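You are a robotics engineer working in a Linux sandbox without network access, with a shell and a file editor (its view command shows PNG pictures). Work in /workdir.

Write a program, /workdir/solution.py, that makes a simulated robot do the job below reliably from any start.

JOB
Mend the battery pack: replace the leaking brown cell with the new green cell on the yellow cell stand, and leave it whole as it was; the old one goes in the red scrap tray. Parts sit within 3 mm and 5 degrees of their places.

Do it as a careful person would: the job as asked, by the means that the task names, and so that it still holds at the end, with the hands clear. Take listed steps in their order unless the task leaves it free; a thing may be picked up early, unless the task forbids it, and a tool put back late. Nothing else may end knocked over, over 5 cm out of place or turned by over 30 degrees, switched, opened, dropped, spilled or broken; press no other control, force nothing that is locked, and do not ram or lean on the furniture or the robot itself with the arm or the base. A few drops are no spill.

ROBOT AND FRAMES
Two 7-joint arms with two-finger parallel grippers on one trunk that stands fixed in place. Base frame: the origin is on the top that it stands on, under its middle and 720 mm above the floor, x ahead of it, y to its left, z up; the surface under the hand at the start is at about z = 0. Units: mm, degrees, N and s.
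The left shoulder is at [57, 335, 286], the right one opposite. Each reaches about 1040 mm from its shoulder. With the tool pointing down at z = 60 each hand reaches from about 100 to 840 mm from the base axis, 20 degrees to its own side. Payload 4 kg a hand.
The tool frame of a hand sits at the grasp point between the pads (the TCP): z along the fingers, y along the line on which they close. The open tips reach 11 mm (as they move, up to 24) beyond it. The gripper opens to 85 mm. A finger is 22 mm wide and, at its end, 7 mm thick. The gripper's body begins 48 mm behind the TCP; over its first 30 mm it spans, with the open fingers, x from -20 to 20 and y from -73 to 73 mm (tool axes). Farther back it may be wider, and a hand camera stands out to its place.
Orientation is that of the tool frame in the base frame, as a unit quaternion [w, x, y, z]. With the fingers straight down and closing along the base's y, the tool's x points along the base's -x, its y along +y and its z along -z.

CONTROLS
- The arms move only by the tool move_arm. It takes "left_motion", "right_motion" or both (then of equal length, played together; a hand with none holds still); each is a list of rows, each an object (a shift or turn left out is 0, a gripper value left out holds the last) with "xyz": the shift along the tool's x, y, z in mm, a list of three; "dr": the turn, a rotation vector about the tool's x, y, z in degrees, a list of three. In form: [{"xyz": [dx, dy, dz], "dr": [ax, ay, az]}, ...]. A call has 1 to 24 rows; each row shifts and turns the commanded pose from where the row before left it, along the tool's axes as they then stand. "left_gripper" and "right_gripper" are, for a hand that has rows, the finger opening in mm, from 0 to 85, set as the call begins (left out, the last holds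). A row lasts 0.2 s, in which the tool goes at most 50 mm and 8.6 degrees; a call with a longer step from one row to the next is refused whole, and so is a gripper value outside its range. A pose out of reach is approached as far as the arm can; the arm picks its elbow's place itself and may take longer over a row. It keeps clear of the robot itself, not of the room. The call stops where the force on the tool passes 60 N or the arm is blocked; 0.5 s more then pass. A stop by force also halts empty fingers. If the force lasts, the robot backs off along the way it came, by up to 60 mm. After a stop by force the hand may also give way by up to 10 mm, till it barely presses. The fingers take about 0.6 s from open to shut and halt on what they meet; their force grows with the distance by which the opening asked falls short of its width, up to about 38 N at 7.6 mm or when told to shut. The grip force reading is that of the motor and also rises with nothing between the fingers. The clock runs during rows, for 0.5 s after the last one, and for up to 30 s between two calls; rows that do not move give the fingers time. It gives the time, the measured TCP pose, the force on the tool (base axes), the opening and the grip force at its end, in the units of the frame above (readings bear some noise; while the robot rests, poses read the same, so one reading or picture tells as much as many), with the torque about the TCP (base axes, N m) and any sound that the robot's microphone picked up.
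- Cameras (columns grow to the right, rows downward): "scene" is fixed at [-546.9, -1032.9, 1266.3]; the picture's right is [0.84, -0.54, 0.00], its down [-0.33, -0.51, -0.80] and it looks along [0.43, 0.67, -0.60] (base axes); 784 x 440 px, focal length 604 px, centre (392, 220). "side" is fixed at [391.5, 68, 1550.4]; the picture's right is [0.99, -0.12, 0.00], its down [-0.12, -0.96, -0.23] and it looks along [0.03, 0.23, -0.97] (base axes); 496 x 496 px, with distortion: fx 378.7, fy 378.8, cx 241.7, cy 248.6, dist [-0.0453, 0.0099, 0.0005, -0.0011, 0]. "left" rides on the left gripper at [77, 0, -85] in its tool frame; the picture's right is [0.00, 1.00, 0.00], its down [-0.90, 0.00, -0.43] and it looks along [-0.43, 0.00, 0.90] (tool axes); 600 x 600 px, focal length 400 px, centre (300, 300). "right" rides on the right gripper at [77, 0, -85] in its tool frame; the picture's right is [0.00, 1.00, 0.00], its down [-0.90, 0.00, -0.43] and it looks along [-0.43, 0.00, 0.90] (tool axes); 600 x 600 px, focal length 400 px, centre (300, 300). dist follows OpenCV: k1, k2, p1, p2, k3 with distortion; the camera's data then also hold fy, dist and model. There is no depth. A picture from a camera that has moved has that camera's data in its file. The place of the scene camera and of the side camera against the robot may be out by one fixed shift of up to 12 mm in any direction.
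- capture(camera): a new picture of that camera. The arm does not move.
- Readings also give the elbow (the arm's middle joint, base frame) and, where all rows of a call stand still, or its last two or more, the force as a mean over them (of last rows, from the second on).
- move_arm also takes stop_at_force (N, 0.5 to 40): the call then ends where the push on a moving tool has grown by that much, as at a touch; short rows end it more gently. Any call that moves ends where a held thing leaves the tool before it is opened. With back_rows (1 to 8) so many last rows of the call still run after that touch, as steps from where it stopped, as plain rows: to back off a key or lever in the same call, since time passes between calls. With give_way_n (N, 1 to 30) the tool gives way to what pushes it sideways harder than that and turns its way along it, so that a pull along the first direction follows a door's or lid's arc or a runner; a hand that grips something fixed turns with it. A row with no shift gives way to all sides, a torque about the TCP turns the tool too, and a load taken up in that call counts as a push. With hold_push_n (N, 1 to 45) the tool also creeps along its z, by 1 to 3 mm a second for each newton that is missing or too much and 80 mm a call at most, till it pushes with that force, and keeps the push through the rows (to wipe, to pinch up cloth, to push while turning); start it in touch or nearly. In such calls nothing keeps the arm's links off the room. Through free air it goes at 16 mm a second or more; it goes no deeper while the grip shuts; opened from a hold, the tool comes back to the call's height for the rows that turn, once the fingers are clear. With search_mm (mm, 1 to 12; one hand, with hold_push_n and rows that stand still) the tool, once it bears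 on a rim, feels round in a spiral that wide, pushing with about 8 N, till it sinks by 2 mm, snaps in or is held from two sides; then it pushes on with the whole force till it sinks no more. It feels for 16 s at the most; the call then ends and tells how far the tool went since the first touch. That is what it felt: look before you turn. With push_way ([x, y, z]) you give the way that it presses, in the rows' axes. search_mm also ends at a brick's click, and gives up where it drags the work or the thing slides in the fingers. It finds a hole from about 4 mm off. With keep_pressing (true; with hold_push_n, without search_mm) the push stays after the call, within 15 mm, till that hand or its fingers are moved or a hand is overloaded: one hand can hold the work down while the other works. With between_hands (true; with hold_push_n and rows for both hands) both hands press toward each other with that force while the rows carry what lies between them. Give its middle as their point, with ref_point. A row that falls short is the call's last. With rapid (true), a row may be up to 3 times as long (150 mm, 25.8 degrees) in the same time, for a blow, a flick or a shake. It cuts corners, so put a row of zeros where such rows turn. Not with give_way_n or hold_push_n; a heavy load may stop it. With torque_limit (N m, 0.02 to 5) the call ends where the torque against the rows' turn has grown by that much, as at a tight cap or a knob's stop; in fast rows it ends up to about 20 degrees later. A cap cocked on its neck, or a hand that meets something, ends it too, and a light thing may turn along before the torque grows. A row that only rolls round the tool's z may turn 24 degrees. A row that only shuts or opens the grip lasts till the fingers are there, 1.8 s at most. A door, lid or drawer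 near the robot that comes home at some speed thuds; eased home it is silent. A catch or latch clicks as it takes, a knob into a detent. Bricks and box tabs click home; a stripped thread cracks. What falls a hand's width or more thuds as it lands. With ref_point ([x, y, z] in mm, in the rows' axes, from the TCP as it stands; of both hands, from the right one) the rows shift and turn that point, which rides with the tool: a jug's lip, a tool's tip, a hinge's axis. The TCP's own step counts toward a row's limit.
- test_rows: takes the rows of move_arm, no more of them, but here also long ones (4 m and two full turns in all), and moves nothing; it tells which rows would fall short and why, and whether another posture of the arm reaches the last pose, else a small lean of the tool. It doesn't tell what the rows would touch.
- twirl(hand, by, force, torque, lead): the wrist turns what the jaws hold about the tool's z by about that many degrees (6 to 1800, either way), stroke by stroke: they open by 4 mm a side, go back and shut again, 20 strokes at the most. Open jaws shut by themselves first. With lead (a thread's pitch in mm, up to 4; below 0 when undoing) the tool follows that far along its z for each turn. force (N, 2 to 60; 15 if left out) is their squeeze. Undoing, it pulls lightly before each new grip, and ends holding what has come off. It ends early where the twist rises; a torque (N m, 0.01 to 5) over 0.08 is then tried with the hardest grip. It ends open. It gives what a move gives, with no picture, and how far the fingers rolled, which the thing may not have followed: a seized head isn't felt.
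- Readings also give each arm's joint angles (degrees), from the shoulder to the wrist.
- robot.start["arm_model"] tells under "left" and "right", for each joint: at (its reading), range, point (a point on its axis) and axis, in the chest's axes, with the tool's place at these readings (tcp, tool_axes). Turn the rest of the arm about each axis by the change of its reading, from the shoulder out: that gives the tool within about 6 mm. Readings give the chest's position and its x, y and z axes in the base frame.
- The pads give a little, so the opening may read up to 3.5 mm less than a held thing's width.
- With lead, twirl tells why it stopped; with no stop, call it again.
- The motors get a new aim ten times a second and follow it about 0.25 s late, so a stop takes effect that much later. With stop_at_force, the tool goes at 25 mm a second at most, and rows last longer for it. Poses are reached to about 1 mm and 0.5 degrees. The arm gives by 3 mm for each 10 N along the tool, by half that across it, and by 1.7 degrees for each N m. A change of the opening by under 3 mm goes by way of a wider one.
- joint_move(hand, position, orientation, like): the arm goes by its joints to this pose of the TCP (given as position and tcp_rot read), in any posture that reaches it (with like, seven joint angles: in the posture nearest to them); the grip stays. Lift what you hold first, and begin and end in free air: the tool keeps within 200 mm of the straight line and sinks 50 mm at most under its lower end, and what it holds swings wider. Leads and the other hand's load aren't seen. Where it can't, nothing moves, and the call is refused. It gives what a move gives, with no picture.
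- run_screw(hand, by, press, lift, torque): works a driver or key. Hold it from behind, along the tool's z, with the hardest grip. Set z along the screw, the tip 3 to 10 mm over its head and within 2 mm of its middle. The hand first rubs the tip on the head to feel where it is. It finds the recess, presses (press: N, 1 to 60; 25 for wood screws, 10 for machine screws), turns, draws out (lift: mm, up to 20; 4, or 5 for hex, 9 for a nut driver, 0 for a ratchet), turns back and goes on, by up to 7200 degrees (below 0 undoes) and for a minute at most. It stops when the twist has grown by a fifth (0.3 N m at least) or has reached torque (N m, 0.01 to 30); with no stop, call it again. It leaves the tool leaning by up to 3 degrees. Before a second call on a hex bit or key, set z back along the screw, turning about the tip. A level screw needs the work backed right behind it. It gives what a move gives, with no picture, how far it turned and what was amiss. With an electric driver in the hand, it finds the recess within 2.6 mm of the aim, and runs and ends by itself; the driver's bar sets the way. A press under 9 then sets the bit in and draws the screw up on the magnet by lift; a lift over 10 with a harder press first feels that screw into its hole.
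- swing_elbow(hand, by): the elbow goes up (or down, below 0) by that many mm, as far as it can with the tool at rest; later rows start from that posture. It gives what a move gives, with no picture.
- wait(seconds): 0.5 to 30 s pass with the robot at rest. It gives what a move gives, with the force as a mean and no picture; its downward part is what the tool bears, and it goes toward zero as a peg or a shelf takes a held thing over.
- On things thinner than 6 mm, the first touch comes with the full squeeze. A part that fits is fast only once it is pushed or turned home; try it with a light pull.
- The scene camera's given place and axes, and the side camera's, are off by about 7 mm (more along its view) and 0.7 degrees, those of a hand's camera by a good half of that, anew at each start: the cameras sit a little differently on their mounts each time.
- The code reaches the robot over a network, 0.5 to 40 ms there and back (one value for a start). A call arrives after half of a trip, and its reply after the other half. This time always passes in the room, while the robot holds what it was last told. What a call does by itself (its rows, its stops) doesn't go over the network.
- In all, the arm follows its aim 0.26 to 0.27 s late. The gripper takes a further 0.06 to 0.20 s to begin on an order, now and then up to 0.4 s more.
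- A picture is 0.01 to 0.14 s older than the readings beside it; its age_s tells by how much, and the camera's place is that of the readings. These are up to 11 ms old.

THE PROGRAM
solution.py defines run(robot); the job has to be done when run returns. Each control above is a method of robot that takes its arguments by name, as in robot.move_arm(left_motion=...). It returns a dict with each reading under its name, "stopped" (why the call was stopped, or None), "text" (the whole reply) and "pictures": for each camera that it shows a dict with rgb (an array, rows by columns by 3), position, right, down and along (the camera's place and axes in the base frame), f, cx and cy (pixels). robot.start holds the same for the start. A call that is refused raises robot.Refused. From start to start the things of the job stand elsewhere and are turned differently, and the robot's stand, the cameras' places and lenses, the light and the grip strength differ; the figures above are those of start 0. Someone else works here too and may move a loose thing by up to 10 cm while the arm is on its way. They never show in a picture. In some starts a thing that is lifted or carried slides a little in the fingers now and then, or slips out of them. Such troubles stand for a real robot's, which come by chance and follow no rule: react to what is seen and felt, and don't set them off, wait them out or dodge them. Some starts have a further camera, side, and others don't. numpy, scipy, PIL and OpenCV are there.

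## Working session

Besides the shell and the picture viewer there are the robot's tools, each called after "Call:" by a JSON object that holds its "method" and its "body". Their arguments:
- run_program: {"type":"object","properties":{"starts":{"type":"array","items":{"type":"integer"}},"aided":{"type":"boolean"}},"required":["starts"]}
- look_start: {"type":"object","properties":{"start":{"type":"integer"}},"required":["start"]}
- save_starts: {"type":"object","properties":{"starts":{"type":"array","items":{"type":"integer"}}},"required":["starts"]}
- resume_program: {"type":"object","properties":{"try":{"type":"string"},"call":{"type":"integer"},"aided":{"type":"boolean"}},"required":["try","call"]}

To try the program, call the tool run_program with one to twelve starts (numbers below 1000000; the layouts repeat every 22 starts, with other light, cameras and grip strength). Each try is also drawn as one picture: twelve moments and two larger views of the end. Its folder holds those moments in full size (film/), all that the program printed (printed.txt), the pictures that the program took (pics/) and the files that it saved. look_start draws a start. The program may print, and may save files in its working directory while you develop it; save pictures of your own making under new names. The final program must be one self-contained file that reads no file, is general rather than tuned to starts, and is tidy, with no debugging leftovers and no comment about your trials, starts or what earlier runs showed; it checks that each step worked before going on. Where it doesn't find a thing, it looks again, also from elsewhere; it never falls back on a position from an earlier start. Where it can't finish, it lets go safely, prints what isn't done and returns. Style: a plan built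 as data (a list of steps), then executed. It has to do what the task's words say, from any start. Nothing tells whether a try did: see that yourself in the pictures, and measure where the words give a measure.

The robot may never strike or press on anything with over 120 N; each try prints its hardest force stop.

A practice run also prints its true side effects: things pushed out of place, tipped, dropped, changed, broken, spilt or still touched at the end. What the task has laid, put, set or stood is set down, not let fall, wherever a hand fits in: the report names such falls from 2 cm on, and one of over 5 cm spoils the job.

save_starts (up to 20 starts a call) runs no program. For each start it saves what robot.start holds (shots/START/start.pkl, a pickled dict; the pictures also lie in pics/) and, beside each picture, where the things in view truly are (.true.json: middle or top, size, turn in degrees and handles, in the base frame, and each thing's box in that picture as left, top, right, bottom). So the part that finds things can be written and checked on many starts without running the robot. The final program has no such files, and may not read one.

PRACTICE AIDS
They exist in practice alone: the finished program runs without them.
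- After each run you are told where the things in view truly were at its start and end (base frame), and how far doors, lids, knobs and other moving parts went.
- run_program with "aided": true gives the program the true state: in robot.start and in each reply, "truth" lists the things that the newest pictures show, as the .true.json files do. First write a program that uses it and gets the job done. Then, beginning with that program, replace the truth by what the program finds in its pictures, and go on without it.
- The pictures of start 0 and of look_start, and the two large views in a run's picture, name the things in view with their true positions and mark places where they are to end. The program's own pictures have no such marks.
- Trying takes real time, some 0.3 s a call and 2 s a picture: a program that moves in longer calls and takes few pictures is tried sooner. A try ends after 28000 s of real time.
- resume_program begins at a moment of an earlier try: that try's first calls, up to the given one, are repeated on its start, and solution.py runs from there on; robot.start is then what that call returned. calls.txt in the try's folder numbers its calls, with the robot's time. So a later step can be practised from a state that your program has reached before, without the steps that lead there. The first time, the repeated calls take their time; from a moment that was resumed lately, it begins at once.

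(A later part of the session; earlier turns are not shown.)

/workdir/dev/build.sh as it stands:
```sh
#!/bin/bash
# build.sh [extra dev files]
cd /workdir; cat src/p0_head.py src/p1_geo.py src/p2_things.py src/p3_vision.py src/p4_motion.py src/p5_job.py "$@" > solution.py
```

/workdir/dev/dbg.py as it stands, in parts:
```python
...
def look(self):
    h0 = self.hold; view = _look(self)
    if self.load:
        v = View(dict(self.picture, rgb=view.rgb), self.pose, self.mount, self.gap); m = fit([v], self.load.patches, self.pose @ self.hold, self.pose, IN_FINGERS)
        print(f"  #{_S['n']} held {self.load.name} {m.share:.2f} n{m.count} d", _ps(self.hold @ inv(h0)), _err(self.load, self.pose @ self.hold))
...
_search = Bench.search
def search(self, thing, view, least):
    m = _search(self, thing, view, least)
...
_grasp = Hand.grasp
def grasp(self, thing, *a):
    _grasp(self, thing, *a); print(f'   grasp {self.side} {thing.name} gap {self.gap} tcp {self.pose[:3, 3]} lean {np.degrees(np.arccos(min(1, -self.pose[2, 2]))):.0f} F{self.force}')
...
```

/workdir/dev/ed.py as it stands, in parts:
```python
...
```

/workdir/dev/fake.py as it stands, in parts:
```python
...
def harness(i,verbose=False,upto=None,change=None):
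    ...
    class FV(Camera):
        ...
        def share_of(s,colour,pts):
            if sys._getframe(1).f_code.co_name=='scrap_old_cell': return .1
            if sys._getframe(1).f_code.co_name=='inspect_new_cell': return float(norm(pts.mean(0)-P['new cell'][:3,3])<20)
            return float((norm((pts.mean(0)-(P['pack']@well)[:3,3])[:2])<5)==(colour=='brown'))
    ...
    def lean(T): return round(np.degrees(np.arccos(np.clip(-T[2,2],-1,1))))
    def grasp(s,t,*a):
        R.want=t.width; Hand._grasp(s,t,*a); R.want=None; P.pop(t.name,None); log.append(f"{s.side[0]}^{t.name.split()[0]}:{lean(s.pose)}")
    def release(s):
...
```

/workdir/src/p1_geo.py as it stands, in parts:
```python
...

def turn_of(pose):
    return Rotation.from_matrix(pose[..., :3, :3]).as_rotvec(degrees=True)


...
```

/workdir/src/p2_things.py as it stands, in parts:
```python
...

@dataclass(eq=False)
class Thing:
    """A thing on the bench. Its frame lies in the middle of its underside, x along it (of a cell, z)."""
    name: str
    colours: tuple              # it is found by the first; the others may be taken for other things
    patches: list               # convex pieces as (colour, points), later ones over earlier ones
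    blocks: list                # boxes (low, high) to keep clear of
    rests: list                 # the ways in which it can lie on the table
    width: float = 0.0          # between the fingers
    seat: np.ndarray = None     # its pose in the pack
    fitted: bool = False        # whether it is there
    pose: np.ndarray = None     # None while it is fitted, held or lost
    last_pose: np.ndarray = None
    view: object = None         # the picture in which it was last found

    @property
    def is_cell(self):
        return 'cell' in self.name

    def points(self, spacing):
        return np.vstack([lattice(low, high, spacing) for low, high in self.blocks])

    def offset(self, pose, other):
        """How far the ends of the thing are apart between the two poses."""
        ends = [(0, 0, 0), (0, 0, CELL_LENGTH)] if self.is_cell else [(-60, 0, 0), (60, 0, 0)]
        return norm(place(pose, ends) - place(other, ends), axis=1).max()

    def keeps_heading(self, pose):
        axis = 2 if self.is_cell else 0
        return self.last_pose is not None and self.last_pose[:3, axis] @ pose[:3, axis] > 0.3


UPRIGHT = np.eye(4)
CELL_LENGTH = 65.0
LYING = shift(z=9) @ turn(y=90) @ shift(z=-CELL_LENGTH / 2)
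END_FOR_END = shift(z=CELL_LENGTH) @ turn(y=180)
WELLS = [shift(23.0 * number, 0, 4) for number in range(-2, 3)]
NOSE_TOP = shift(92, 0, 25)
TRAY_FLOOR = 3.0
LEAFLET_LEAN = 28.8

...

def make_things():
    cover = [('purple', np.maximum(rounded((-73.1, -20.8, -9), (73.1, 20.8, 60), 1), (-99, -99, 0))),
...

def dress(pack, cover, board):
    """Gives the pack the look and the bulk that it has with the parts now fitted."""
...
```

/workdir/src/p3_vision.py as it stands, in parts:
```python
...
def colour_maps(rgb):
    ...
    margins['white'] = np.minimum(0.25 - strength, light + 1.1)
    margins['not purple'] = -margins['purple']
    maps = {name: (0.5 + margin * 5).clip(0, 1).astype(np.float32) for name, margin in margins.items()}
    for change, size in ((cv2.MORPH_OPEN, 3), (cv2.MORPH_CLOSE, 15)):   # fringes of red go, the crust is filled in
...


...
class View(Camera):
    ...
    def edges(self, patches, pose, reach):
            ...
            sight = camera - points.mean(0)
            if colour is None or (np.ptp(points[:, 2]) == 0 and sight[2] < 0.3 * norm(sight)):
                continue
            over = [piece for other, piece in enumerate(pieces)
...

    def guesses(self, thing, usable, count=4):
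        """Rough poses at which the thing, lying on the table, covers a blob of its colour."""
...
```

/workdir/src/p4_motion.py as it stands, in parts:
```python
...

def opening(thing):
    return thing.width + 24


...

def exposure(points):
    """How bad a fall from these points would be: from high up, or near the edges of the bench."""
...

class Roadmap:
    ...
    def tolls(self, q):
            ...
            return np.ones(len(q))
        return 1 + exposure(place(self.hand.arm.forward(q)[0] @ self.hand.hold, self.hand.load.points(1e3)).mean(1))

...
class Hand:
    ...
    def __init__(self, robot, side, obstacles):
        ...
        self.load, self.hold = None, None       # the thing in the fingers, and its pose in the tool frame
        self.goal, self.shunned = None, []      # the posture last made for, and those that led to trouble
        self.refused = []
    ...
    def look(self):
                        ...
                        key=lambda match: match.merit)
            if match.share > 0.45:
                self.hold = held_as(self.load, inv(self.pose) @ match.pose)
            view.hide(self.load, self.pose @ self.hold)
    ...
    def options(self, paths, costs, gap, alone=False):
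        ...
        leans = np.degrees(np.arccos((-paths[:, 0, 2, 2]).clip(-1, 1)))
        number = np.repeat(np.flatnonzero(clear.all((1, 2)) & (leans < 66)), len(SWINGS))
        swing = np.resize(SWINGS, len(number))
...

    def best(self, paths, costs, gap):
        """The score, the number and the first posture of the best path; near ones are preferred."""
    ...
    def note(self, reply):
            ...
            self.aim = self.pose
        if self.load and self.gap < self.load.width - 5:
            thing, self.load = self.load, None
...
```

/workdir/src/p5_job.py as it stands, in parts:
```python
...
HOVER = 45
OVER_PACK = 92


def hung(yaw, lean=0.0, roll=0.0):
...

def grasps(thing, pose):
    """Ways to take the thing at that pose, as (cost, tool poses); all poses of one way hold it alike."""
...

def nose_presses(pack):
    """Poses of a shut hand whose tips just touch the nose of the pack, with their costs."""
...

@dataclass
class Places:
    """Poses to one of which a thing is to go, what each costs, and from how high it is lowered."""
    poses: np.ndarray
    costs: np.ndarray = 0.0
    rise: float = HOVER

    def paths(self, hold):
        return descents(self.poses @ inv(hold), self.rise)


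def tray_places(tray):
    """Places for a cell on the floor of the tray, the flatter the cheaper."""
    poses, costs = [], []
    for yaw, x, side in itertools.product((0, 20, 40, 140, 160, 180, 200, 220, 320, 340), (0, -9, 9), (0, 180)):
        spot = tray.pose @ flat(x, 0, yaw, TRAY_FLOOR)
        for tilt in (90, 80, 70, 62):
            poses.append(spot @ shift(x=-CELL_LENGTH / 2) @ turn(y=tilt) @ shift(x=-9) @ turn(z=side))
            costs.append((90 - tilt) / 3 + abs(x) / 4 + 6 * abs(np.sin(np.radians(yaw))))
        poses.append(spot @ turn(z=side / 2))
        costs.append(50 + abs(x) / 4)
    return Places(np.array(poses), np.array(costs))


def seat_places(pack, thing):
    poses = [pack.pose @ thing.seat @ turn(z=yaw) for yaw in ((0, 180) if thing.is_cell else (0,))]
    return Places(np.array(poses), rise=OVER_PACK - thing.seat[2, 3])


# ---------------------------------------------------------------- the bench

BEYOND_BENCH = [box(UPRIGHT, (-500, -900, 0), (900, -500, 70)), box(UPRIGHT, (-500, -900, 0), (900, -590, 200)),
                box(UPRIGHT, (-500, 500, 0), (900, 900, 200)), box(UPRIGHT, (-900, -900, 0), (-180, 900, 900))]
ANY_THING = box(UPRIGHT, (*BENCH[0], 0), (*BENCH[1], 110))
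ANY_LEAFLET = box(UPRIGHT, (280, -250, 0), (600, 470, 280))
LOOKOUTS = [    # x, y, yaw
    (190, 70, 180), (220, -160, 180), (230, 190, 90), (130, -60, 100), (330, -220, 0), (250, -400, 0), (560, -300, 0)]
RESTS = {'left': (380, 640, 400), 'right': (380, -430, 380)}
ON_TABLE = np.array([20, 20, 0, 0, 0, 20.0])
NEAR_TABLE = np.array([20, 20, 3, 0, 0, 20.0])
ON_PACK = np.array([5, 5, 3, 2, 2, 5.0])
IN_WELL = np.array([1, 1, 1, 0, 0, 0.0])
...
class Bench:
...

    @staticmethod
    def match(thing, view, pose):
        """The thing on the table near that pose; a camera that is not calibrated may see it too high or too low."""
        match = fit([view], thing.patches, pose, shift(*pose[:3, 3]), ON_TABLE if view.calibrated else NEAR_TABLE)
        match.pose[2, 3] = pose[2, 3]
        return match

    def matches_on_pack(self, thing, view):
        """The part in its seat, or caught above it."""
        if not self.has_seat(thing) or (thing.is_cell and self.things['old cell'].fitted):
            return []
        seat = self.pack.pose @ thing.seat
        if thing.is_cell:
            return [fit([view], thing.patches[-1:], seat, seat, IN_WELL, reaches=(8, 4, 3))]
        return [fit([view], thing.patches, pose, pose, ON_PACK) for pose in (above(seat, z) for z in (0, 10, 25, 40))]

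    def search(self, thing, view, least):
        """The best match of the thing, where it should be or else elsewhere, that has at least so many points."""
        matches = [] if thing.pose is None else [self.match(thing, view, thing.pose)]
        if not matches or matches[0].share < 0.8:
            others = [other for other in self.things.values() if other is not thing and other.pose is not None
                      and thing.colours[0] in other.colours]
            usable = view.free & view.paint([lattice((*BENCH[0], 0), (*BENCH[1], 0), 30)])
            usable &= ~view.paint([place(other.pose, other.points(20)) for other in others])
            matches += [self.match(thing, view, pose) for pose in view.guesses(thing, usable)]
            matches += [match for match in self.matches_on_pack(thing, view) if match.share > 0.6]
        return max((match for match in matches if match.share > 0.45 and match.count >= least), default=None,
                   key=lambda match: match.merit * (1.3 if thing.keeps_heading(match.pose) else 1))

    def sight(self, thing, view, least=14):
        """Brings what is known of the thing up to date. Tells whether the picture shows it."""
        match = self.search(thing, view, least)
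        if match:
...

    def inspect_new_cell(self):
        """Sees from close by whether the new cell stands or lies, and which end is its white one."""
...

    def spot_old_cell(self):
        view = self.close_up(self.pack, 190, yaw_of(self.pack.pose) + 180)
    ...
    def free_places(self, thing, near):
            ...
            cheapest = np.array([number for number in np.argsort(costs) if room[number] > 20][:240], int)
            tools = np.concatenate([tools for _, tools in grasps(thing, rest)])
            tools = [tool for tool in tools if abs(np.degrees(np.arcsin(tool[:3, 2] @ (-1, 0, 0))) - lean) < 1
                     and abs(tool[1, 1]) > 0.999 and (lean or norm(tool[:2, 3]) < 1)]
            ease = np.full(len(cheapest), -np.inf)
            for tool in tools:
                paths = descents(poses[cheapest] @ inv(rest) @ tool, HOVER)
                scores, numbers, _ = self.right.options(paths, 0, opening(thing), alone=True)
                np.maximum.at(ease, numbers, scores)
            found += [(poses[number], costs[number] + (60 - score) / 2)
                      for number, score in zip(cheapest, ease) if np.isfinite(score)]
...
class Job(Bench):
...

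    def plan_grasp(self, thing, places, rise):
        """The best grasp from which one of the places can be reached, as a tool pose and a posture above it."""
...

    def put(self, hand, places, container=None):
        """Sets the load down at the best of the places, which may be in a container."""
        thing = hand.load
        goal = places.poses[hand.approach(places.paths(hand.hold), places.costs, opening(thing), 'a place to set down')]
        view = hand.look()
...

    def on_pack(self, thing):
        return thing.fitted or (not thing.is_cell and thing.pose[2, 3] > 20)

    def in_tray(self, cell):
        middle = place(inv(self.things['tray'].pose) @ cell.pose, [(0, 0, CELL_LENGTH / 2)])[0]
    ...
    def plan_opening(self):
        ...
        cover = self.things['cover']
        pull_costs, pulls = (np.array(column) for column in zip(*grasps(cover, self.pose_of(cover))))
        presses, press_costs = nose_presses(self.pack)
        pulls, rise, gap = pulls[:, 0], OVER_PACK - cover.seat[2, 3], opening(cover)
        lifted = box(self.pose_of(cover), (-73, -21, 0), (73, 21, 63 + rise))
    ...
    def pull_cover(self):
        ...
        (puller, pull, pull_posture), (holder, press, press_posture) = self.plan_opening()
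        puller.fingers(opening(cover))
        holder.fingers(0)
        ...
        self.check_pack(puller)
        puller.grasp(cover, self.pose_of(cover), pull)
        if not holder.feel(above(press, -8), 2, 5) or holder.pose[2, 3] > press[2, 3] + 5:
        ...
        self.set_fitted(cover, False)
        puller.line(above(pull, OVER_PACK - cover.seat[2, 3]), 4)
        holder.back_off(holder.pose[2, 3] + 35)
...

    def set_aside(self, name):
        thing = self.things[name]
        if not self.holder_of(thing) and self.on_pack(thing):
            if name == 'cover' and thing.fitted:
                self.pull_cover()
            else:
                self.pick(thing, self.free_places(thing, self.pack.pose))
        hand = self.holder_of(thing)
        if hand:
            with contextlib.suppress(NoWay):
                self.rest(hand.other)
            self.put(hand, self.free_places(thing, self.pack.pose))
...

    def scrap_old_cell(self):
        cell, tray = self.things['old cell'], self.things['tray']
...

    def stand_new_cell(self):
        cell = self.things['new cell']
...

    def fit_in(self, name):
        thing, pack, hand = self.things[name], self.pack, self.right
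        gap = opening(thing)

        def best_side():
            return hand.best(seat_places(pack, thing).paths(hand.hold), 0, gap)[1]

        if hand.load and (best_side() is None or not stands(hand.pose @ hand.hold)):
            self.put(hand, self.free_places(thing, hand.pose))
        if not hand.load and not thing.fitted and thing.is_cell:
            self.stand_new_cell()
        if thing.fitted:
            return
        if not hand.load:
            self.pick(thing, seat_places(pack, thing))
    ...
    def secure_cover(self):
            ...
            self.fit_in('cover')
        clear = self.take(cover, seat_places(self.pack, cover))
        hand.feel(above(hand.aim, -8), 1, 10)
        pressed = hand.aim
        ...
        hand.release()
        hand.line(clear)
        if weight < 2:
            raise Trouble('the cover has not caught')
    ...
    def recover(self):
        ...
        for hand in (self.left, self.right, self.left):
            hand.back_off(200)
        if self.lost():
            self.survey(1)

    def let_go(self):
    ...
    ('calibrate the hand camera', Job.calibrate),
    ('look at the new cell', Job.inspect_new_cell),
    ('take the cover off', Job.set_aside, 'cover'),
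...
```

View /workdir/dev/m.png

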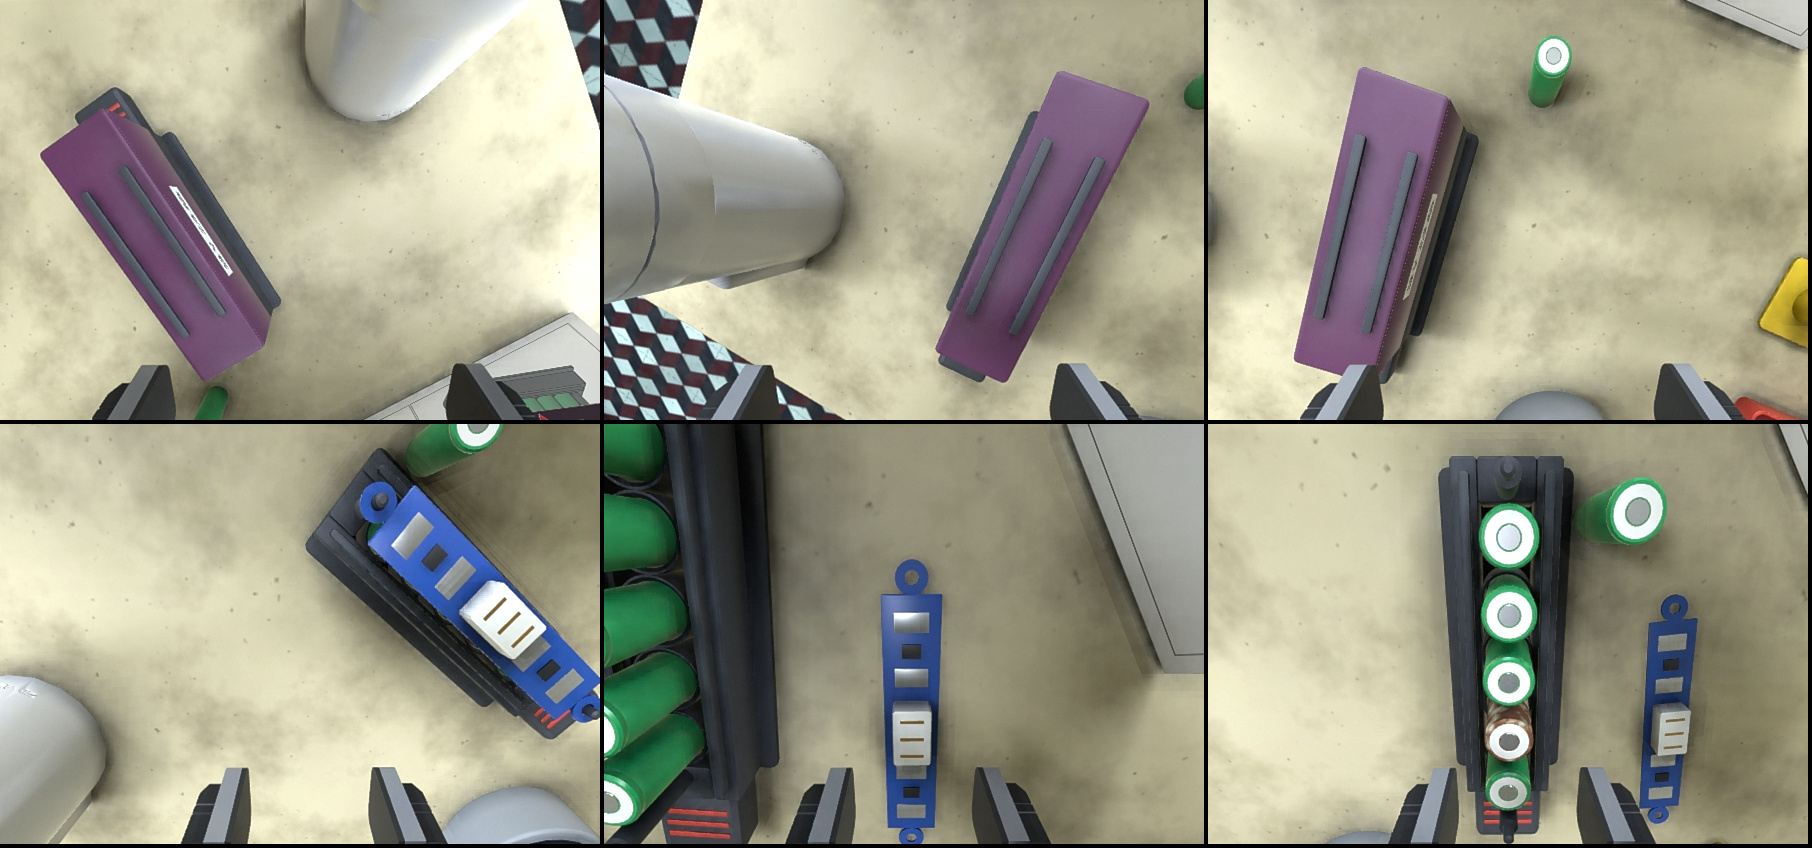

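```bash
cd /workdir; mkdir -p dev/old/src3; cp src/* dev/old/src3/; cat > dev/t.py <<'E'
exec(open('/workdir/dev/ed.py').read())
# ---- geometry
sub(P1, '''def turn_of(pose):''', '''def frame_at(origin, y, up=(0, 0, 1)):
    """The pose with this origin and this y axis whose z is nearest to up."""
    axes = np.array([np.cross(y, up), y, np.cross(np.cross(y, up), y)])
    pose = shift(*origin)
    pose[:3, :3] = axes.T / norm(axes, axis=1)
    return pose


def turn_of(pose):''')
# ---- things
between(P2, '@dataclass(eq=False)', 'LYING = ', '''@dataclass(eq=False)
class Thing:
    """A thing on the bench. Its frame lies in the middle of its underside, x along it (of a cell, z)."""
    name: str
    colours: tuple              # it is found by the first; the others may be taken for other things
    patches: list               # convex pieces as (colour, points), later ones over earlier ones
    blocks: list                # boxes (low, high) to keep clear of
    rests: list                 # the ways in which it can lie on the table, one for each outline
    width: float = 0.0          # of a part that is handled: between the fingers
    mark: np.ndarray = None     # points of its top that have another colour than its underside
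    grips: list = ()            # to take it once fallen: (cost, point, line of closing, width, depth of the tips)
    seat: np.ndarray = None     # its pose in the pack
    fitted: bool = False        # whether it is there
    pose: np.ndarray = None     # None while it is fitted, held or lost
    last_pose: np.ndarray = None
    view: object = None         # the picture in which it was last found

    @property
    def is_cell(self):
        return 'cell' in self.name

    @property
    def flip(self):
        """Turns it upside down where it is."""
        return shift(z=self.points()[:, 2].max()) @ turn(y=180)

    def points(self, spacing=1e3):
        return np.vstack([lattice(low, high, spacing) for low, high in self.blocks])

    def bottom(self, pose):
        return place(pose, self.points())[:, 2].min()

    def offset(self, pose, other):
        """How far the ends of the thing are apart between the two poses."""
        ends = [(0, 0, 0), (0, 0, CELL_LENGTH)] if self.is_cell else [(-60, 0, 0), (60, 0, 0)]
        return norm(place(pose, ends) - place(other, ends), axis=1).max()

    def likeness(self, pose):
        """How well the pose agrees with the last one in which way is up and, less so, in heading."""
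        last = UPRIGHT if self.last_pose is None else self.last_pose
        return (last[:3, :3] * pose[:3, :3]).sum(0) @ (0 if self.is_cell else 0.5, 0, 1)

    def likeliest(self, pose):
        """Of the poses that give a part the same outline, the one most like the last."""
        if not self.width:
            return pose
        twins = [UPRIGHT] + [self.flip] * (self.name != 'board')
        return max((pose @ twin @ turn(z=yaw) for twin in twins for yaw in (0, 180)), key=self.likeness)


UPRIGHT = np.eye(4)
CELL_LENGTH = 65.0
''')
sub(P2, '''END_FOR_END = shift(z=CELL_LENGTH) @ turn(y=180)
''', '')
between(P2, 'def make_things():', 'def dress(', '''def make_cover():
    shell = np.maximum(rounded((-73.1, -20.8, -9), (73.1, 20.8, 60), 1), (-99, -99, 0))
    rails = [rounded((-45, y - 2.1, 59.5), (45, y + 2.1, 64), 0.5) for y in (-12, 12)]
    rests = [UPRIGHT, shift(z=20.8) @ turn(x=90), shift(z=73.1) @ turn(y=90)]
    grips = [(0, (x, 0, 15), (0, 1, 0), 42, 14) for x in (-52, 52)] + [(0, (x, 0, 30), (0, 0, 1), 60, 2) for x in (-63, 63)]
    return Thing('cover', ('purple',), [('purple', shell), *[('not purple', rail) for rail in rails]],
                 [((-73, -21, 0), (73, 21, 64))], [pose for rest in rests for pose in turned(rest, 10, 180)],
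                 42, lattice((-40, -12, 63), (40, 12, 63), 24), grips, shift(z=30), True)


def make_board():
    patches = [('blue', lattice((-56.7, -12, 0), (56.7, 12, 1.5))), ('blue', drum(6.3, 0, 1.8, x=-63)),
               ('blue', drum(6.3, 0, 1.8, x=63)), (None, lattice((-13, -8, 2), (13, 8, 14)))]
    rests = turned(UPRIGHT, 10, 180) + turned(shift(z=14) @ turn(x=180), 10, 180) + turned(shift(z=12) @ turn(x=108), 10)
    grips = [grip for x in (-44, 44) for grip in ((0, (x, 0, 1), (0, 1, 0), 24, 10), (5, (x, 0, 1), (0, 0, 1), 2, 3))]
    return Thing('board', ('blue',), patches, [((-69, -12, 0), (69, 12, 2)), ((-13, -8, 0), (13, 8, 14))], rests,
                 16, lattice((-10, -5, 14), (10, 5, 14), 3), grips, shift(z=69), True)


def make_cell(name, colour, fitted):
    patches = [(colour, np.vstack([drum(9, 0.8, 64.4), drum(8.2, 0, 65)])), ('white', drum(7.5, 65.4))]
    grips = [(0, (0, 0, 42), spun[:3, 1], 18, 7) for spun in turned(UPRIGHT, 30, 180)]
    grips.append((40, (0, 0, CELL_LENGTH / 2), (0, 0, 1), CELL_LENGTH, 7))
    return Thing(name, (colour,), patches, [((-9, -9, 0), (9, 9, CELL_LENGTH))], [UPRIGHT] + turned(LYING, 15, 180),
                 18, drum(4, CELL_LENGTH), grips, fitted=fitted)


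def make_things():
    tray = np.vstack([drum(5.5, 0, 24) + corner for corner in lattice((-49.5, -34.5, 0), (49.5, 34.5, 0))])
    tray_walls = [((-55, y - 2.5, 0), (55, y + 2.5, 24)) for y in (-37.5, 37.5)]
    tray_walls += [((x - 2.5, -40, 0), (x + 2.5, 40, 24)) for x in (-52.5, 52.5)]
    sheet = lattice((0, -211, 0), (0, 211, 303))
    foot = place(turn(y=-LEAFLET_LEAN), lattice((0, -211, 0), (191, 211, 0)))
    things = [
        Thing('leaflet', ('paper', 'purple', 'green', 'blue', 'red', 'dark'), [('paper', foot), ('paper', sheet)],
              [((-8, -218, 0), (175, 218, 310))], turned(turn(z=-40) @ turn(y=LEAFLET_LEAN), 10, 81)),
        Thing('pack', (), [], [], turned(UPRIGHT, 10)),
        Thing('tray', ('red',), [('red', tray)],
              tray_walls + [((-55, -40, 0), (55, 40, TRAY_FLOOR))], turned(UPRIGHT, 10, 180)),
        Thing('stand', ('yellow',), [('yellow', rounded((-28, -28, 0), (28, 28, 4), 2))],
              [((-28, -28, 0), (28, 28, 5)), ((-13, -13, 0), (13, 13, 20))], turned(UPRIGHT, 10, 90)),
        make_cover(), make_board(), make_cell('old cell', 'brown', True), make_cell('new cell', 'green', False)]
    return {thing.name: thing for thing in things}


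''')
# ---- vision
sub(P3, """    margins['not purple'] = -margins['purple']
""", """    margins.update({'not purple': -margins['purple'], 'not blue': -margins['blue'], 'not green': warm + 0.2})
""")
sub(P3, """            if colour is None or (np.ptp(points[:, 2]) == 0 and sight[2] < 0.3 * norm(sight)):
""", """            marking = colour != patches[0][0] and np.ptp(points[:, 2]) < 5
            if colour is None or (marking and sight[2] < 0.3 * norm(sight)):
""")
between(P3, '    def guesses(', '@dataclass\nclass Match', '''    def blobs(self, colour, usable, shrink):
        """The largest patches of that colour, each filled out to its hull, in a picture shrunk so many times."""
        mask = (cv2.medianBlur(self.maps[colour], 3) > 0.5)[::shrink, ::shrink] & usable
        bridge = int(24 * self.focal / self.pose[2, 3] / shrink)
        labels = cv2.connectedComponents(cv2.dilate(mask.astype(np.uint8), np.ones((bridge, bridge))))[1] * mask
        sizes = np.bincount(labels[mask], minlength=1)
        for label in np.argsort(-sizes)[:4]:
            if sizes[label] * shrink ** 2 >= 40:
                hull = cv2.convexHull(np.argwhere(labels == label)[:, ::-1].astype(np.int32))
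                yield (cv2.fillConvexPoly(np.zeros(mask.shape, np.uint8), hull, 1) > 0) & usable

    def guesses(self, thing, usable, perched=False):
        """Rough poses at which the thing covers a blob of its colour, on the table or else perched on something."""
        pieces = [points for colour, points in thing.patches if colour == thing.colours[0]]
        middle, size = np.vstack(pieces).mean(0, keepdims=True), np.ptp(np.vstack(pieces), axis=0).max()
        shrink = int(np.clip(size * self.focal / self.pose[2, 3] / (90 if perched else 30), 1, 4))
        usable, eye = usable[::shrink, ::shrink], self.pose[:3, 3]

        def cover(pose):
            return self.paint([place(pose, points) for points in pieces], shrink) & usable

        def overlap(pose, blob):
            covered = cover(pose)
            return np.count_nonzero(covered & blob) / np.count_nonzero(covered | blob)

        def spot(pixels, height):
            return self.ground(np.argwhere(pixels).mean(0)[::-1] * shrink, height)

        def laid_on(blob, pose):
            centre = place(pose, middle)[0]
            target = spot(blob, centre[2])
            pose = shift(*(target - centre)) @ pose
            for _ in range(2):
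                if cover(pose).any():
                    pose = shift(*(target - spot(cover(pose), centre[2]))) @ pose
            nearer = np.clip(1 - np.sqrt(cover(pose).sum() / blob.sum()), 0, 0.5) * perched
            return shift(*(eye - target) * nearer) @ pose

        def polished(pose, blob):
            best = overlap(pose, blob)
            for scale in (8, 8, 4, 4, 2, 2, 1) * (1 + perched):
                centre = place(pose, middle)[0]
                moves = np.diag([size / 120] * 3 + [1.0] * 3)
                moves[2, :3] = (eye - centre) / 200
                moves = moves[range(6) if perched else [0, 1, 5]] * scale
                for move in [*moves, *-moves]:
                    tried = shift(*centre) @ step_of(move) @ shift(*-centre) @ pose
                    best, pose = max((best, pose), (overlap(tried, blob), tried), key=lambda item: item[0])
            return best, pose

        laid = [(laid_on(blob, rest), blob) for blob in self.blobs(thing.colours[0], usable, shrink) for rest in thing.rests]
        laid.sort(key=lambda item: -overlap(*item))
        return [thing.likeliest(pose) for best, pose in (polished(*item) for item in laid[:4 + 4 * perched]) if best > 0.45]


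''')
# ---- motion
between(P4, 'def opening(', 'def exposure(', '''def opening(width):
    return min(width + 24, 85)


def held_as(thing, hold):
    """A cell is round, so its frame is spun till its y lies along the tool's y; if held by its ends, along x."""
    across = hold[1 if abs(hold[1, 2]) < 0.7 else 0]
    return hold @ turn(z=np.degrees(np.arctan2(-across[0], across[1]))) if thing.is_cell else hold


''')
sub(P4, "self.hand.load.points(1e3)", "self.hand.load.points()")
sub(P4, """        self.goal, self.shunned""", """        self.width = 0.0                        # of the load between the fingers
        self.goal, self.shunned""")
sub(P4, "        if self.load:\n            poses = [self.pose @ shift(x, 0, z)", "        if self.load:\n            poses = [self.pose @ shift(x, 0, z)")
sub(P4, "if match.share > 0.45:\n                self.hold", "if match.share > 0.45 and self.calibrated:\n                self.hold")
sub(P4, "if self.load and self.gap < self.load.width - 5:", "if self.load and (self.gap < self.width - 5 or 'left the tool' in (reply['stopped'] or '')):")
between(P4, '    def grasp(self', None, '''    def grasp(self, thing, pose, tool, width):
        """Feels its way to the tool pose and shuts the fingers on the thing, which is at that pose."""
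        if self.feel(tool, 4, 5):
            if apart(self.pose, tool)[0] > 5:
                raise Trouble(f'the fingers met something on their way to the {thing.name}')
            self.line(above(self.aim, 2))
        self.fingers(0)
        gap = self.gap
        if abs(gap - width) > 3.5:
            self.fingers(opening(width))
            raise Trouble(f'the fingers shut to {gap:.0f} mm instead of on the {thing.name}')
        self.load, self.hold, self.width, thing.pose = thing, held_as(thing, inv(self.pose) @ pose), width, None

    def lift(self, height):
        """Lifts the load straight up. If it slides in the fingers, or jams, the hand sets it straight again."""
        start = self.aim @ self.hold
        for _ in range(4):
            jammed = self.feel(above(start, height) @ inv(self.hold), 4, 5)
            self.look()
            pose = self.pose @ self.hold
            if jammed:
                self.line(above(start, (pose - start)[2, 3]) @ inv(self.hold), 1)
            elif self.load.offset(pose, above(start, height)) < 7:
                return
        raise Trouble(f'the {self.load.name} does not come free')

    def release(self):
        thing, self.load = self.load, None
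        thing.last_pose = self.pose @ self.hold
        self.fingers(opening(self.width))
''')
# ---- job
between(P5, 'def grasps(thing, pose):', 'def nose_presses(', '''@dataclass
class Grasp:
    cost: float
    width: float
    tools: np.ndarray   # poses of the tool, which all hold the thing alike


def grasps(thing, pose):
    """Ways to take the thing at that pose."""
    if not stands(pose):
        return list(grasps_of_fallen(thing, pose))
    if thing.name == 'cover':
        ways = [(abs(lean) / 5 + abs(x) / 5, [flat(x, 0, yaw) @ pinch(lean, 33, 48)])
                for yaw in (0, 180) for lean in (0, -12, 12, -24, 24, -36) for x in (0, -20, 20, -36, 36)]
    elif thing.name == 'board':
        ways = [(abs(lean) / 2, [turn(z=yaw) @ pinch(lean, 3.5, 10)]) for yaw in (0, 180) for lean in (0, -12, 12, 24)]
    else:
        ways = [(abs(lean) / 5, turned(pinch(lean, 39 - abs(lean) / 6, 55), 180 if thing.fitted else 20))
                for lean in (0, -13, 13, -25, 25)]
    return [Grasp(cost, thing.width, pose @ np.array(tools)) for cost, tools in ways]


def grasps_of_fallen(thing, pose):
    for cost, point, line, width, depth in thing.grips:
        line = pose[:3, :3] @ line
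        if abs(line[2]) < 0.75:
            for yaw, lean in itertools.product((0, 180), (0, -20, 20, -35, 35, -45, 45, -55, 55)):
                tool = frame_at(place(pose, [point])[0], line) @ turn(z=yaw) @ pinch(lean, -depth, 0)
                yield Grasp(cost + abs(lean) / 8, width, tool[None] @ shift(z=24 - tip_reach(width)))


def takeovers(thing, hold, width):
    """Poses, in the frame of the tool that holds the thing, in which the other tool can take it by its top; with costs."""
    giver, taker = hand_spheres(opening(width)), hand_spheres(opening(thing.width))
    for grasp in grasps(thing, UPRIGHT):
        for tool in hold @ grasp.tools:
            centres = place(np.array([tool, tool @ shift(z=-HOVER)]), taker[:, :3])
            room = (balls(giver[:, :3], giver[:, 3])(centres) - taker[:, 3]).min()
            if room > 4 and tool[2, 2] > -0.58:
                yield tool, grasp.cost + max(15 - room, 0) + 30 * max(-tool[2, 2], 0)


''')
sub(P5, "ON_PACK = ", "PERCHED = np.array([20, 20, 20, 15, 15, 15.0])\nON_PACK = ")
between(P5, '    def search(self', '    def sight(', '''    @staticmethod
    def matches_perched(thing, view, usable):
        """A part that has come to rest on something, at any height and tilt."""
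        poses = view.guesses(thing, usable, perched=True)
        for match in (fit([view], thing.patches, pose, shift(*pose[:3, 3]), PERCHED) for pose in poses):
            heights = [place(pose, thing.points())[:, 2].mean() for pose in (match.pose, *thing.rests)]
            rest = np.argmax([abs(match.pose[2, :3]) @ abs(pose[2, :3]) for pose in thing.rests])
            if match.share > 0.7 and thing.bottom(match.pose) > -5 and heights[0] > heights[1 + rest] + 5:
                yield match

    def search(self, thing, view, least):
        """The best match of the thing, where it should be or else elsewhere, that has at least so many points."""
        def best():
            return max((match for match in matches if match.share > 0.45 and match.count >= least), default=None,
                       key=lambda match: match.merit * (1 + 0.25 * thing.likeness(match.pose)))

        def settled():
            return best() and best().share > 0.8

        matches = [] if thing.pose is None else [self.match(thing, view, thing.pose)]
        if not settled():
            others = [other for other in self.things.values() if other is not thing and other.pose is not None
                      and thing.colours[0] in other.colours]
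            usable = view.free & view.paint([lattice((*BENCH[0], 0), (*BENCH[1], 0), 30)])
            usable &= ~view.paint([place(other.pose, other.points(20)) for other in others])
            matches += [self.match(thing, view, pose) for pose in view.guesses(thing, usable)]
            matches += [match for match in self.matches_on_pack(thing, view) if match.share > 0.6]
            if thing.width and view.calibrated and not settled():
                matches += self.matches_perched(thing, view, usable)
        return best()

''')
between(P5, '    def inspect_new_cell(self)', '    def spot_old_cell(', '''    def inspect(self, name):
        """Sees from close by how a loose part lies, and which way its top faces."""
        thing, hand = self.things[name], self.right

        def facing(cameras):
            """How squarely the cameras face the top, and the underside."""
            poses = np.array([thing.pose, thing.pose @ thing.flip])
            sights = cameras[..., None, :3, 3] - place(poses, thing.mark).mean(1)
            return (sights * poses[:, :3, 2]).sum(-1) / norm(sights, axis=-1)

        for _ in range(3):
            points = place(thing.pose, thing.points(20))
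            distance = 190 if thing.is_cell else 230
            choices = [self.views_of(points.mean(0), distance, yaw, leans=(-12, 10, 25)) for yaw in range(0, 360, 90)]
            poses, costs = (np.concatenate(column) for column in zip(*choices))
            view = hand.look_at(points, poses, costs + 200 * (0.5 - facing(poses @ hand.mount).max(1)).clip(0))
            self.refind(thing, view)
            if thing.fitted:
                return
            if facing(view.pose).max() > 0.3:
                pose = self.match(thing, view, thing.pose @ (UPRIGHT, thing.flip)[facing(view.pose).argmax()]).pose
                if view.share_of('not ' + thing.colours[0], place(pose, thing.mark)) < 0.5:
                    pose = self.match(thing, view, pose @ thing.flip).pose
                thing.pose = thing.last_pose = pose
                return
        raise Trouble(f'neither the top nor the underside of the {name} can be seen')

''')
sub(P5, "tools = np.concatenate([tools for _, tools in grasps(thing, rest)])", "tools = np.concatenate([grasp.tools for grasp in grasps(thing, rest)])")
sub(P5, "self.right.options(paths, 0, opening(thing), alone=True)", "self.right.options(paths, 0, opening(thing.width), alone=True)")
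between(P5, '    def plan_grasp(self', '    def put(self', '''    def prospect(self, thing, hold, width, places):
        """How well the thing, held so, goes to the best of the places; without places, into the left hand."""
        if places is None:
            return -min((cost for _, cost in takeovers(thing, hold, width)), default=np.inf)
        return max(self.right.options(places.paths(hold), places.costs, opening(width))[0], default=-np.inf)

    def plan_grasp(self, thing, places, rise):
        """The grasp with the best prospect, as a tool pose, a width and a posture above it."""
        pose, best = self.pose_of(thing), (-np.inf, None)
        for grasp in grasps(thing, pose):
            score, number, posture = self.right.best(descents(grasp.tools, rise), grasp.cost, opening(grasp.width))
            if score + (60 - np.min(places.costs) if places else 0) > best[0]:
                tool = grasp.tools[number]
                score += self.prospect(thing, held_as(thing, inv(tool) @ pose), grasp.width, places)
                best = max(best, (score, tool, grasp.width, posture), key=lambda item: item[0])
        if best[1] is None:
            raise Trouble(f'no grasp takes the {thing.name} to its place')
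        return best[1:]

    def take(self, thing, places):
        """Grasps the thing so that it can go to one of the places. Tells how far it has to be lifted to be clear."""
        hand = self.right
        for _ in range(4):
            believed = self.pose_of(thing)
            rise = max(HOVER, OVER_PACK - thing.bottom(believed)) if self.on_pack(thing) else HOVER
            tool, width, posture = self.plan_grasp(thing, places, rise)
            hand.fingers(opening(width))
            hand.travel(posture)
            self.refind(self.pack if thing.fitted else thing, hand.look())
            pose = self.pose_of(thing)
            if thing.is_cell and not thing.fitted and stands(inv(believed) @ pose):
                pose = pose @ turn(z=-yaw_of(inv(believed) @ pose))
            tool = pose @ inv(believed) @ tool
            if max(apart(hand.pose, above(tool, rise))) < 8:
                hand.line(above(tool, rise))
                hand.grasp(thing, pose, tool, width)
                return rise
        raise Trouble(f'the {thing.name} does not stay in its place')

    def pick(self, thing, places):
        rise = self.take(thing, places)
        self.set_fitted(thing, False)
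        self.right.lift(rise)

    def hand_over(self):
        """The left hand takes the right one's load by its top. The two lean alike, each to its own side."""
        left, right, thing = self.left, self.right, self.right.load
        gap, meetings = opening(thing.width), []
        for tool, cost in takeovers(thing, right.hold, right.width):
            between = frame_at(tool[:3, 3] / 2, (0, 0, 1) - tool[:3, 2], (0, 0, -1) - tool[:3, 2])
            for point, yaw in itertools.product(MEETING_POINTS, (-30, 0, 30)):
                pose = shift(*point) @ turn(z=yaw) @ inv(between)
                meetings.append((pose, [pose @ tool @ shift(z=-HOVER), pose @ tool], cost + 4 * exposure(point)))
        if not meetings:
            raise Trouble(f'the left hand cannot get at the {thing.name}')
        offers, paths, costs = (np.array(column) for column in zip(*meetings))
        offers = np.stack([offers, offers @ shift(z=-HOVER)], 1)
        self.rest(left)
        left.fingers(gap)
        number = right.approach(offers, costs - left.ease(paths, gap), opening(right.width), 'the left hand')
        path = right.pose @ inv(offers[number, 0]) @ paths[number]
        hold = right.hold
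        right.look()
        if thing.offset(hold, right.hold) > 5:
            raise Trouble(f'the {thing.name} has slid in the fingers')
        left.approach(path[None], 0, gap, f'the {thing.name}')
        left.grasp(thing, right.pose @ right.hold, path[1], thing.width)
        right.release()
        right.line(right.aim @ shift(z=-HOVER), 4)

''')
sub(P5, "places.costs, opening(thing), 'a place to set down')]", "places.costs, opening(hand.width), 'a free place')]")
between(P5, '    def on_pack(self', '    def in_tray(', '''    def set_down(self, hand):
        """Sets the load down on a free place; the left hand does that if the right one holds it the wrong way up."""
        places = self.free_places(hand.load, hand.pose)
        if hand is self.right and self.prospect(hand.load, hand.hold, hand.width, places) == -np.inf:
            self.hand_over()
            hand = self.left
        with contextlib.suppress(NoWay):
            self.rest(hand.other if hand is self.left else self.left)
        self.put(hand, places)
        self.rest(self.left)

    def move_to_free_place(self, thing):
        pose = self.pose_of(thing)
        self.pick(thing, self.free_places(thing, pose) if stands(pose) or thing.is_cell else None)
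        self.set_down(self.right)

    def set_upright(self, thing):
        for _ in range(4):
            self.inspect(thing.name)
            if stands(self.pose_of(thing)):
                return
            self.move_to_free_place(thing)
        raise Trouble(f'the {thing.name} does not stand')

    def on_pack(self, thing):
        points = place(inv(self.pack.pose) @ self.pose_of(thing), thing.points(10))
        return (np.abs(points[:, :2]) < (75, 35)).all(1).any()

''')
sub(P5, "self.rest(hand.other if hand is self.left else self.left)", "self.rest(hand.other)")
sub(P5, """        pull_costs, pulls = (np.array(column) for column in zip(*grasps(cover, self.pose_of(cover))))
""", """        ways = grasps(cover, self.pose_of(cover))
        pulls, pull_costs = np.array([grasp.tools[0] for grasp in ways]), np.array([grasp.cost for grasp in ways])
""")
sub(P5, "pulls, rise, gap = pulls[:, 0], OVER_PACK - cover.seat[2, 3], opening(cover)", "rise, gap = OVER_PACK - cover.seat[2, 3], opening(cover.width)")
sub(P5, "puller.fingers(opening(cover))", "puller.fingers(opening(cover.width))")
sub(P5, "puller.grasp(cover, self.pose_of(cover), pull)", "puller.grasp(cover, self.pose_of(cover), pull, cover.width)")
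sub(P5, "puller.line(above(pull, OVER_PACK - cover.seat[2, 3]), 4)", "puller.lift(OVER_PACK - cover.bottom(puller.aim @ puller.hold))")
between(P5, '    def set_aside(self', '    def scrap_old_cell(', '''    def set_aside(self, name):
        thing = self.things[name]
        if name == 'cover' and thing.fitted:
            self.pull_cover()
        if self.holder_of(thing):
            self.set_down(self.holder_of(thing))
        elif self.on_pack(thing):
            self.move_to_free_place(thing)

''')
between(P5, '    def stand_new_cell(self', '        if thing.fitted:\n            return\n        if not hand.load:', '''    def fit_in(self, name):
        thing, pack, hand = self.things[name], self.pack, self.right
        holder, gap = self.holder_of(thing), opening(thing.width)

        def best_side():
            return hand.best(seat_places(pack, thing).paths(hand.hold), 0, gap)[1]

        if holder and (holder is not hand or best_side() is None or not stands(hand.pose @ hand.hold)):
            self.set_down(holder)
        if not hand.load and not thing.fitted:
            self.set_upright(thing)
''')
sub(P5, """        clear = self.take(cover, seat_places(self.pack, cover))
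""", """        rise = self.take(cover, seat_places(self.pack, cover))
""")
sub(P5, "        hand.line(clear)\n", "        hand.line(above(pressed, rise))\n")
sub(P5, "('look at the new cell', Job.inspect_new_cell),", "('look at the new cell', Job.inspect, 'new cell'),")
sub(P5, "OVER_PACK = 92\n", "OVER_PACK = 92\nMEETING_POINTS = lattice((220, -240, 150), (340, 120, 220), 120)\n")
sub(P5, """            ease = np.full(len(cheapest), -np.inf)
            for tool in tools:
                paths = descents(poses[cheapest] @ inv(rest) @ tool, HOVER)
                scores, numbers, _ = self.right.options(paths, 0, opening(thing.width), alone=True)
                np.maximum.at(ease, numbers, scores)
""", """            ease = np.max([self.right.ease(descents(poses[cheapest] @ inv(rest) @ tool, HOVER), opening(thing.width))
                           for tool in tools], 0)
""")
sub(P4, """    def best(self, paths, costs, gap):""", '''    def ease(self, paths, gap):
        """For each path, its best score with the other arm out of the way."""
        scores, numbers, _ = self.options(paths, 0, gap, alone=True)
        ease = np.full(len(paths), -np.inf)
        np.maximum.at(ease, numbers, scores)
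        return ease

    def best(self, paths, costs, gap):''')
sub(P4, "number = np.repeat(np.flatnonzero(clear.all((1, 2)) & (leans < 66)), len(SWINGS))", "number = np.repeat(np.flatnonzero(clear.all((1, 2)) & (leans < 66) & (costs < np.inf)), len(SWINGS))")
E
python dev/t.py && grep -n "opening(thing)\|opening(cover)\|END_FOR_END\|keeps_heading\|points(1e3)" src/*.py dev/dbg.py dev/fake.py
```

```text
dev/fake.py:31:            H=getattr(s.job,hand); s.top=max(s.top,place(s.arm[hand].forward(np.linspace(s.q[hand],like,8))[0]@H.hold,H.load.points(1e3))[...,2].min(1).max())
```

```bash
cd /workdir; cat > dev/t.py <<'E'
exec(open('/workdir/dev/ed.py').read())
sub(P2, """        last = UPRIGHT if self.last_pose is None else self.last_pose
        return (last[:3, :3] * pose[:3, :3]).sum(0) @ (0 if self.is_cell else 0.5, 0, 1)
""", """        if self.last_pose is None:
            return pose[2, 2]
        return (self.last_pose[:3, :3] * pose[:3, :3]).sum(0) @ (0 if self.is_cell else 0.5, 0, 1)
""")
sub(P5, """            hand.back_off(200)
        if self.lost():""", """            hand.back_off(200)
        if not self.left.load:
            self.rest(self.left)
        if self.lost():""")
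sub('dev/fake.py', """=='inspect_new_cell': return float(norm(pts.mean(0)-P['new cell'][:3,3])<20)""", """=='inspect': n=sys._getframe(1).f_locals['name']; return float(norm(pts.mean(0)-place(P[n],job.things[n].mark).mean(0))<5)""")
sub('dev/fake.py', "def grasp(s,t,*a):\n        R.want=t.width;", "def grasp(s,t,*a):\n        R.want=a[-1];")
E
python dev/t.py; (python dev/fake.py 0 2 5 | cut -c1-400) & (python dev/fake.py 12 16 10| cut -c1-400); wait
```

```text
0 cpu16 sim276 c146 p36 hold56 l^cover:0 v315,-200l0t0h93 r^board:0 v90,150l0t0h114 r^old:13 v36,-207l49t62h108 r^new:0 v149,43l0t0h107 r^board:0 v155,65l0t0h112 r^cover:0 v155,65l0t0h102 r^cover:0 v155,65l0t0h0
2 cpu21 sim356 c171 p40 hold32 l^cover:12 v390,-225l12t0h98 r^board:0 v215,250l0t0h114 r^old:13 v36,-198l49t62h109 r^new:45 v140,-25l45t0h62 r^new:0 v175,109l0t0h102 r^board:0 v159,125l0t0h102 r^cover:0 v159,125l0t0h102 r^cover:0 v159,125l0t0h0
5 cpu16 sim281 c144 p36 hold44 l^cover:0 v315,-200l0t0h94 r^board:12 v215,75l12t0h114 r^old:25 v36,-198l37t62h105 r^new:25 v122,38l25t0h102 r^board:12 v121,61l12t0h102 r^cover:0 v121,61l0t0h102 r^cover:0 v121,61l0t0h0
12 cpu23 sim354 c183 p44 hold32 l^cover:12 v315,-200l12t0h96 r^board:0 v40,150l0t0h114 r^old:13 v36,-198l49t62h101 r^new:20 v315,-267l20t90h82 r^new:45 v340,-300l45t0h46 r^new:0 v152,105l0t0h103 r^board:0 v145,127l0t0h102 r^cover:0 v145,127l0t0h147 r^cover:0 v145,127l0t0h0
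16 cpu16 sim276 c147 p36 hold32 l^cover:24 v340,-175l24t0h93 r^board:0 v165,25l0t0h114 r^old:13 v36,-198l49t62h110 r^new:0 v95,158l0t0h102 r^board:0 v118,160l0t0h102 r^cover:0 v118,160l0t0h102 r^cover:0 v118,160l0t0h0
10 cpu17 sim322 c160 p37 hold32 !!take the cover off: the left arm finds no clear way hold56 l^cover:36 v315,-250l36t0h96 r^board:0 v165,100l0t0h114 r^old:13 v36,-198l49t62h111 r^new:0 v112,174l0t0h102 r^board:12 v126,192l12t0h132 r^cover:0 v126,192l0t0h163 r^cover:0 v126,192l0t0h0
```

```bash
cd /workdir; dev/build.sh dev/dbg.py
```

```text
(no output)
```

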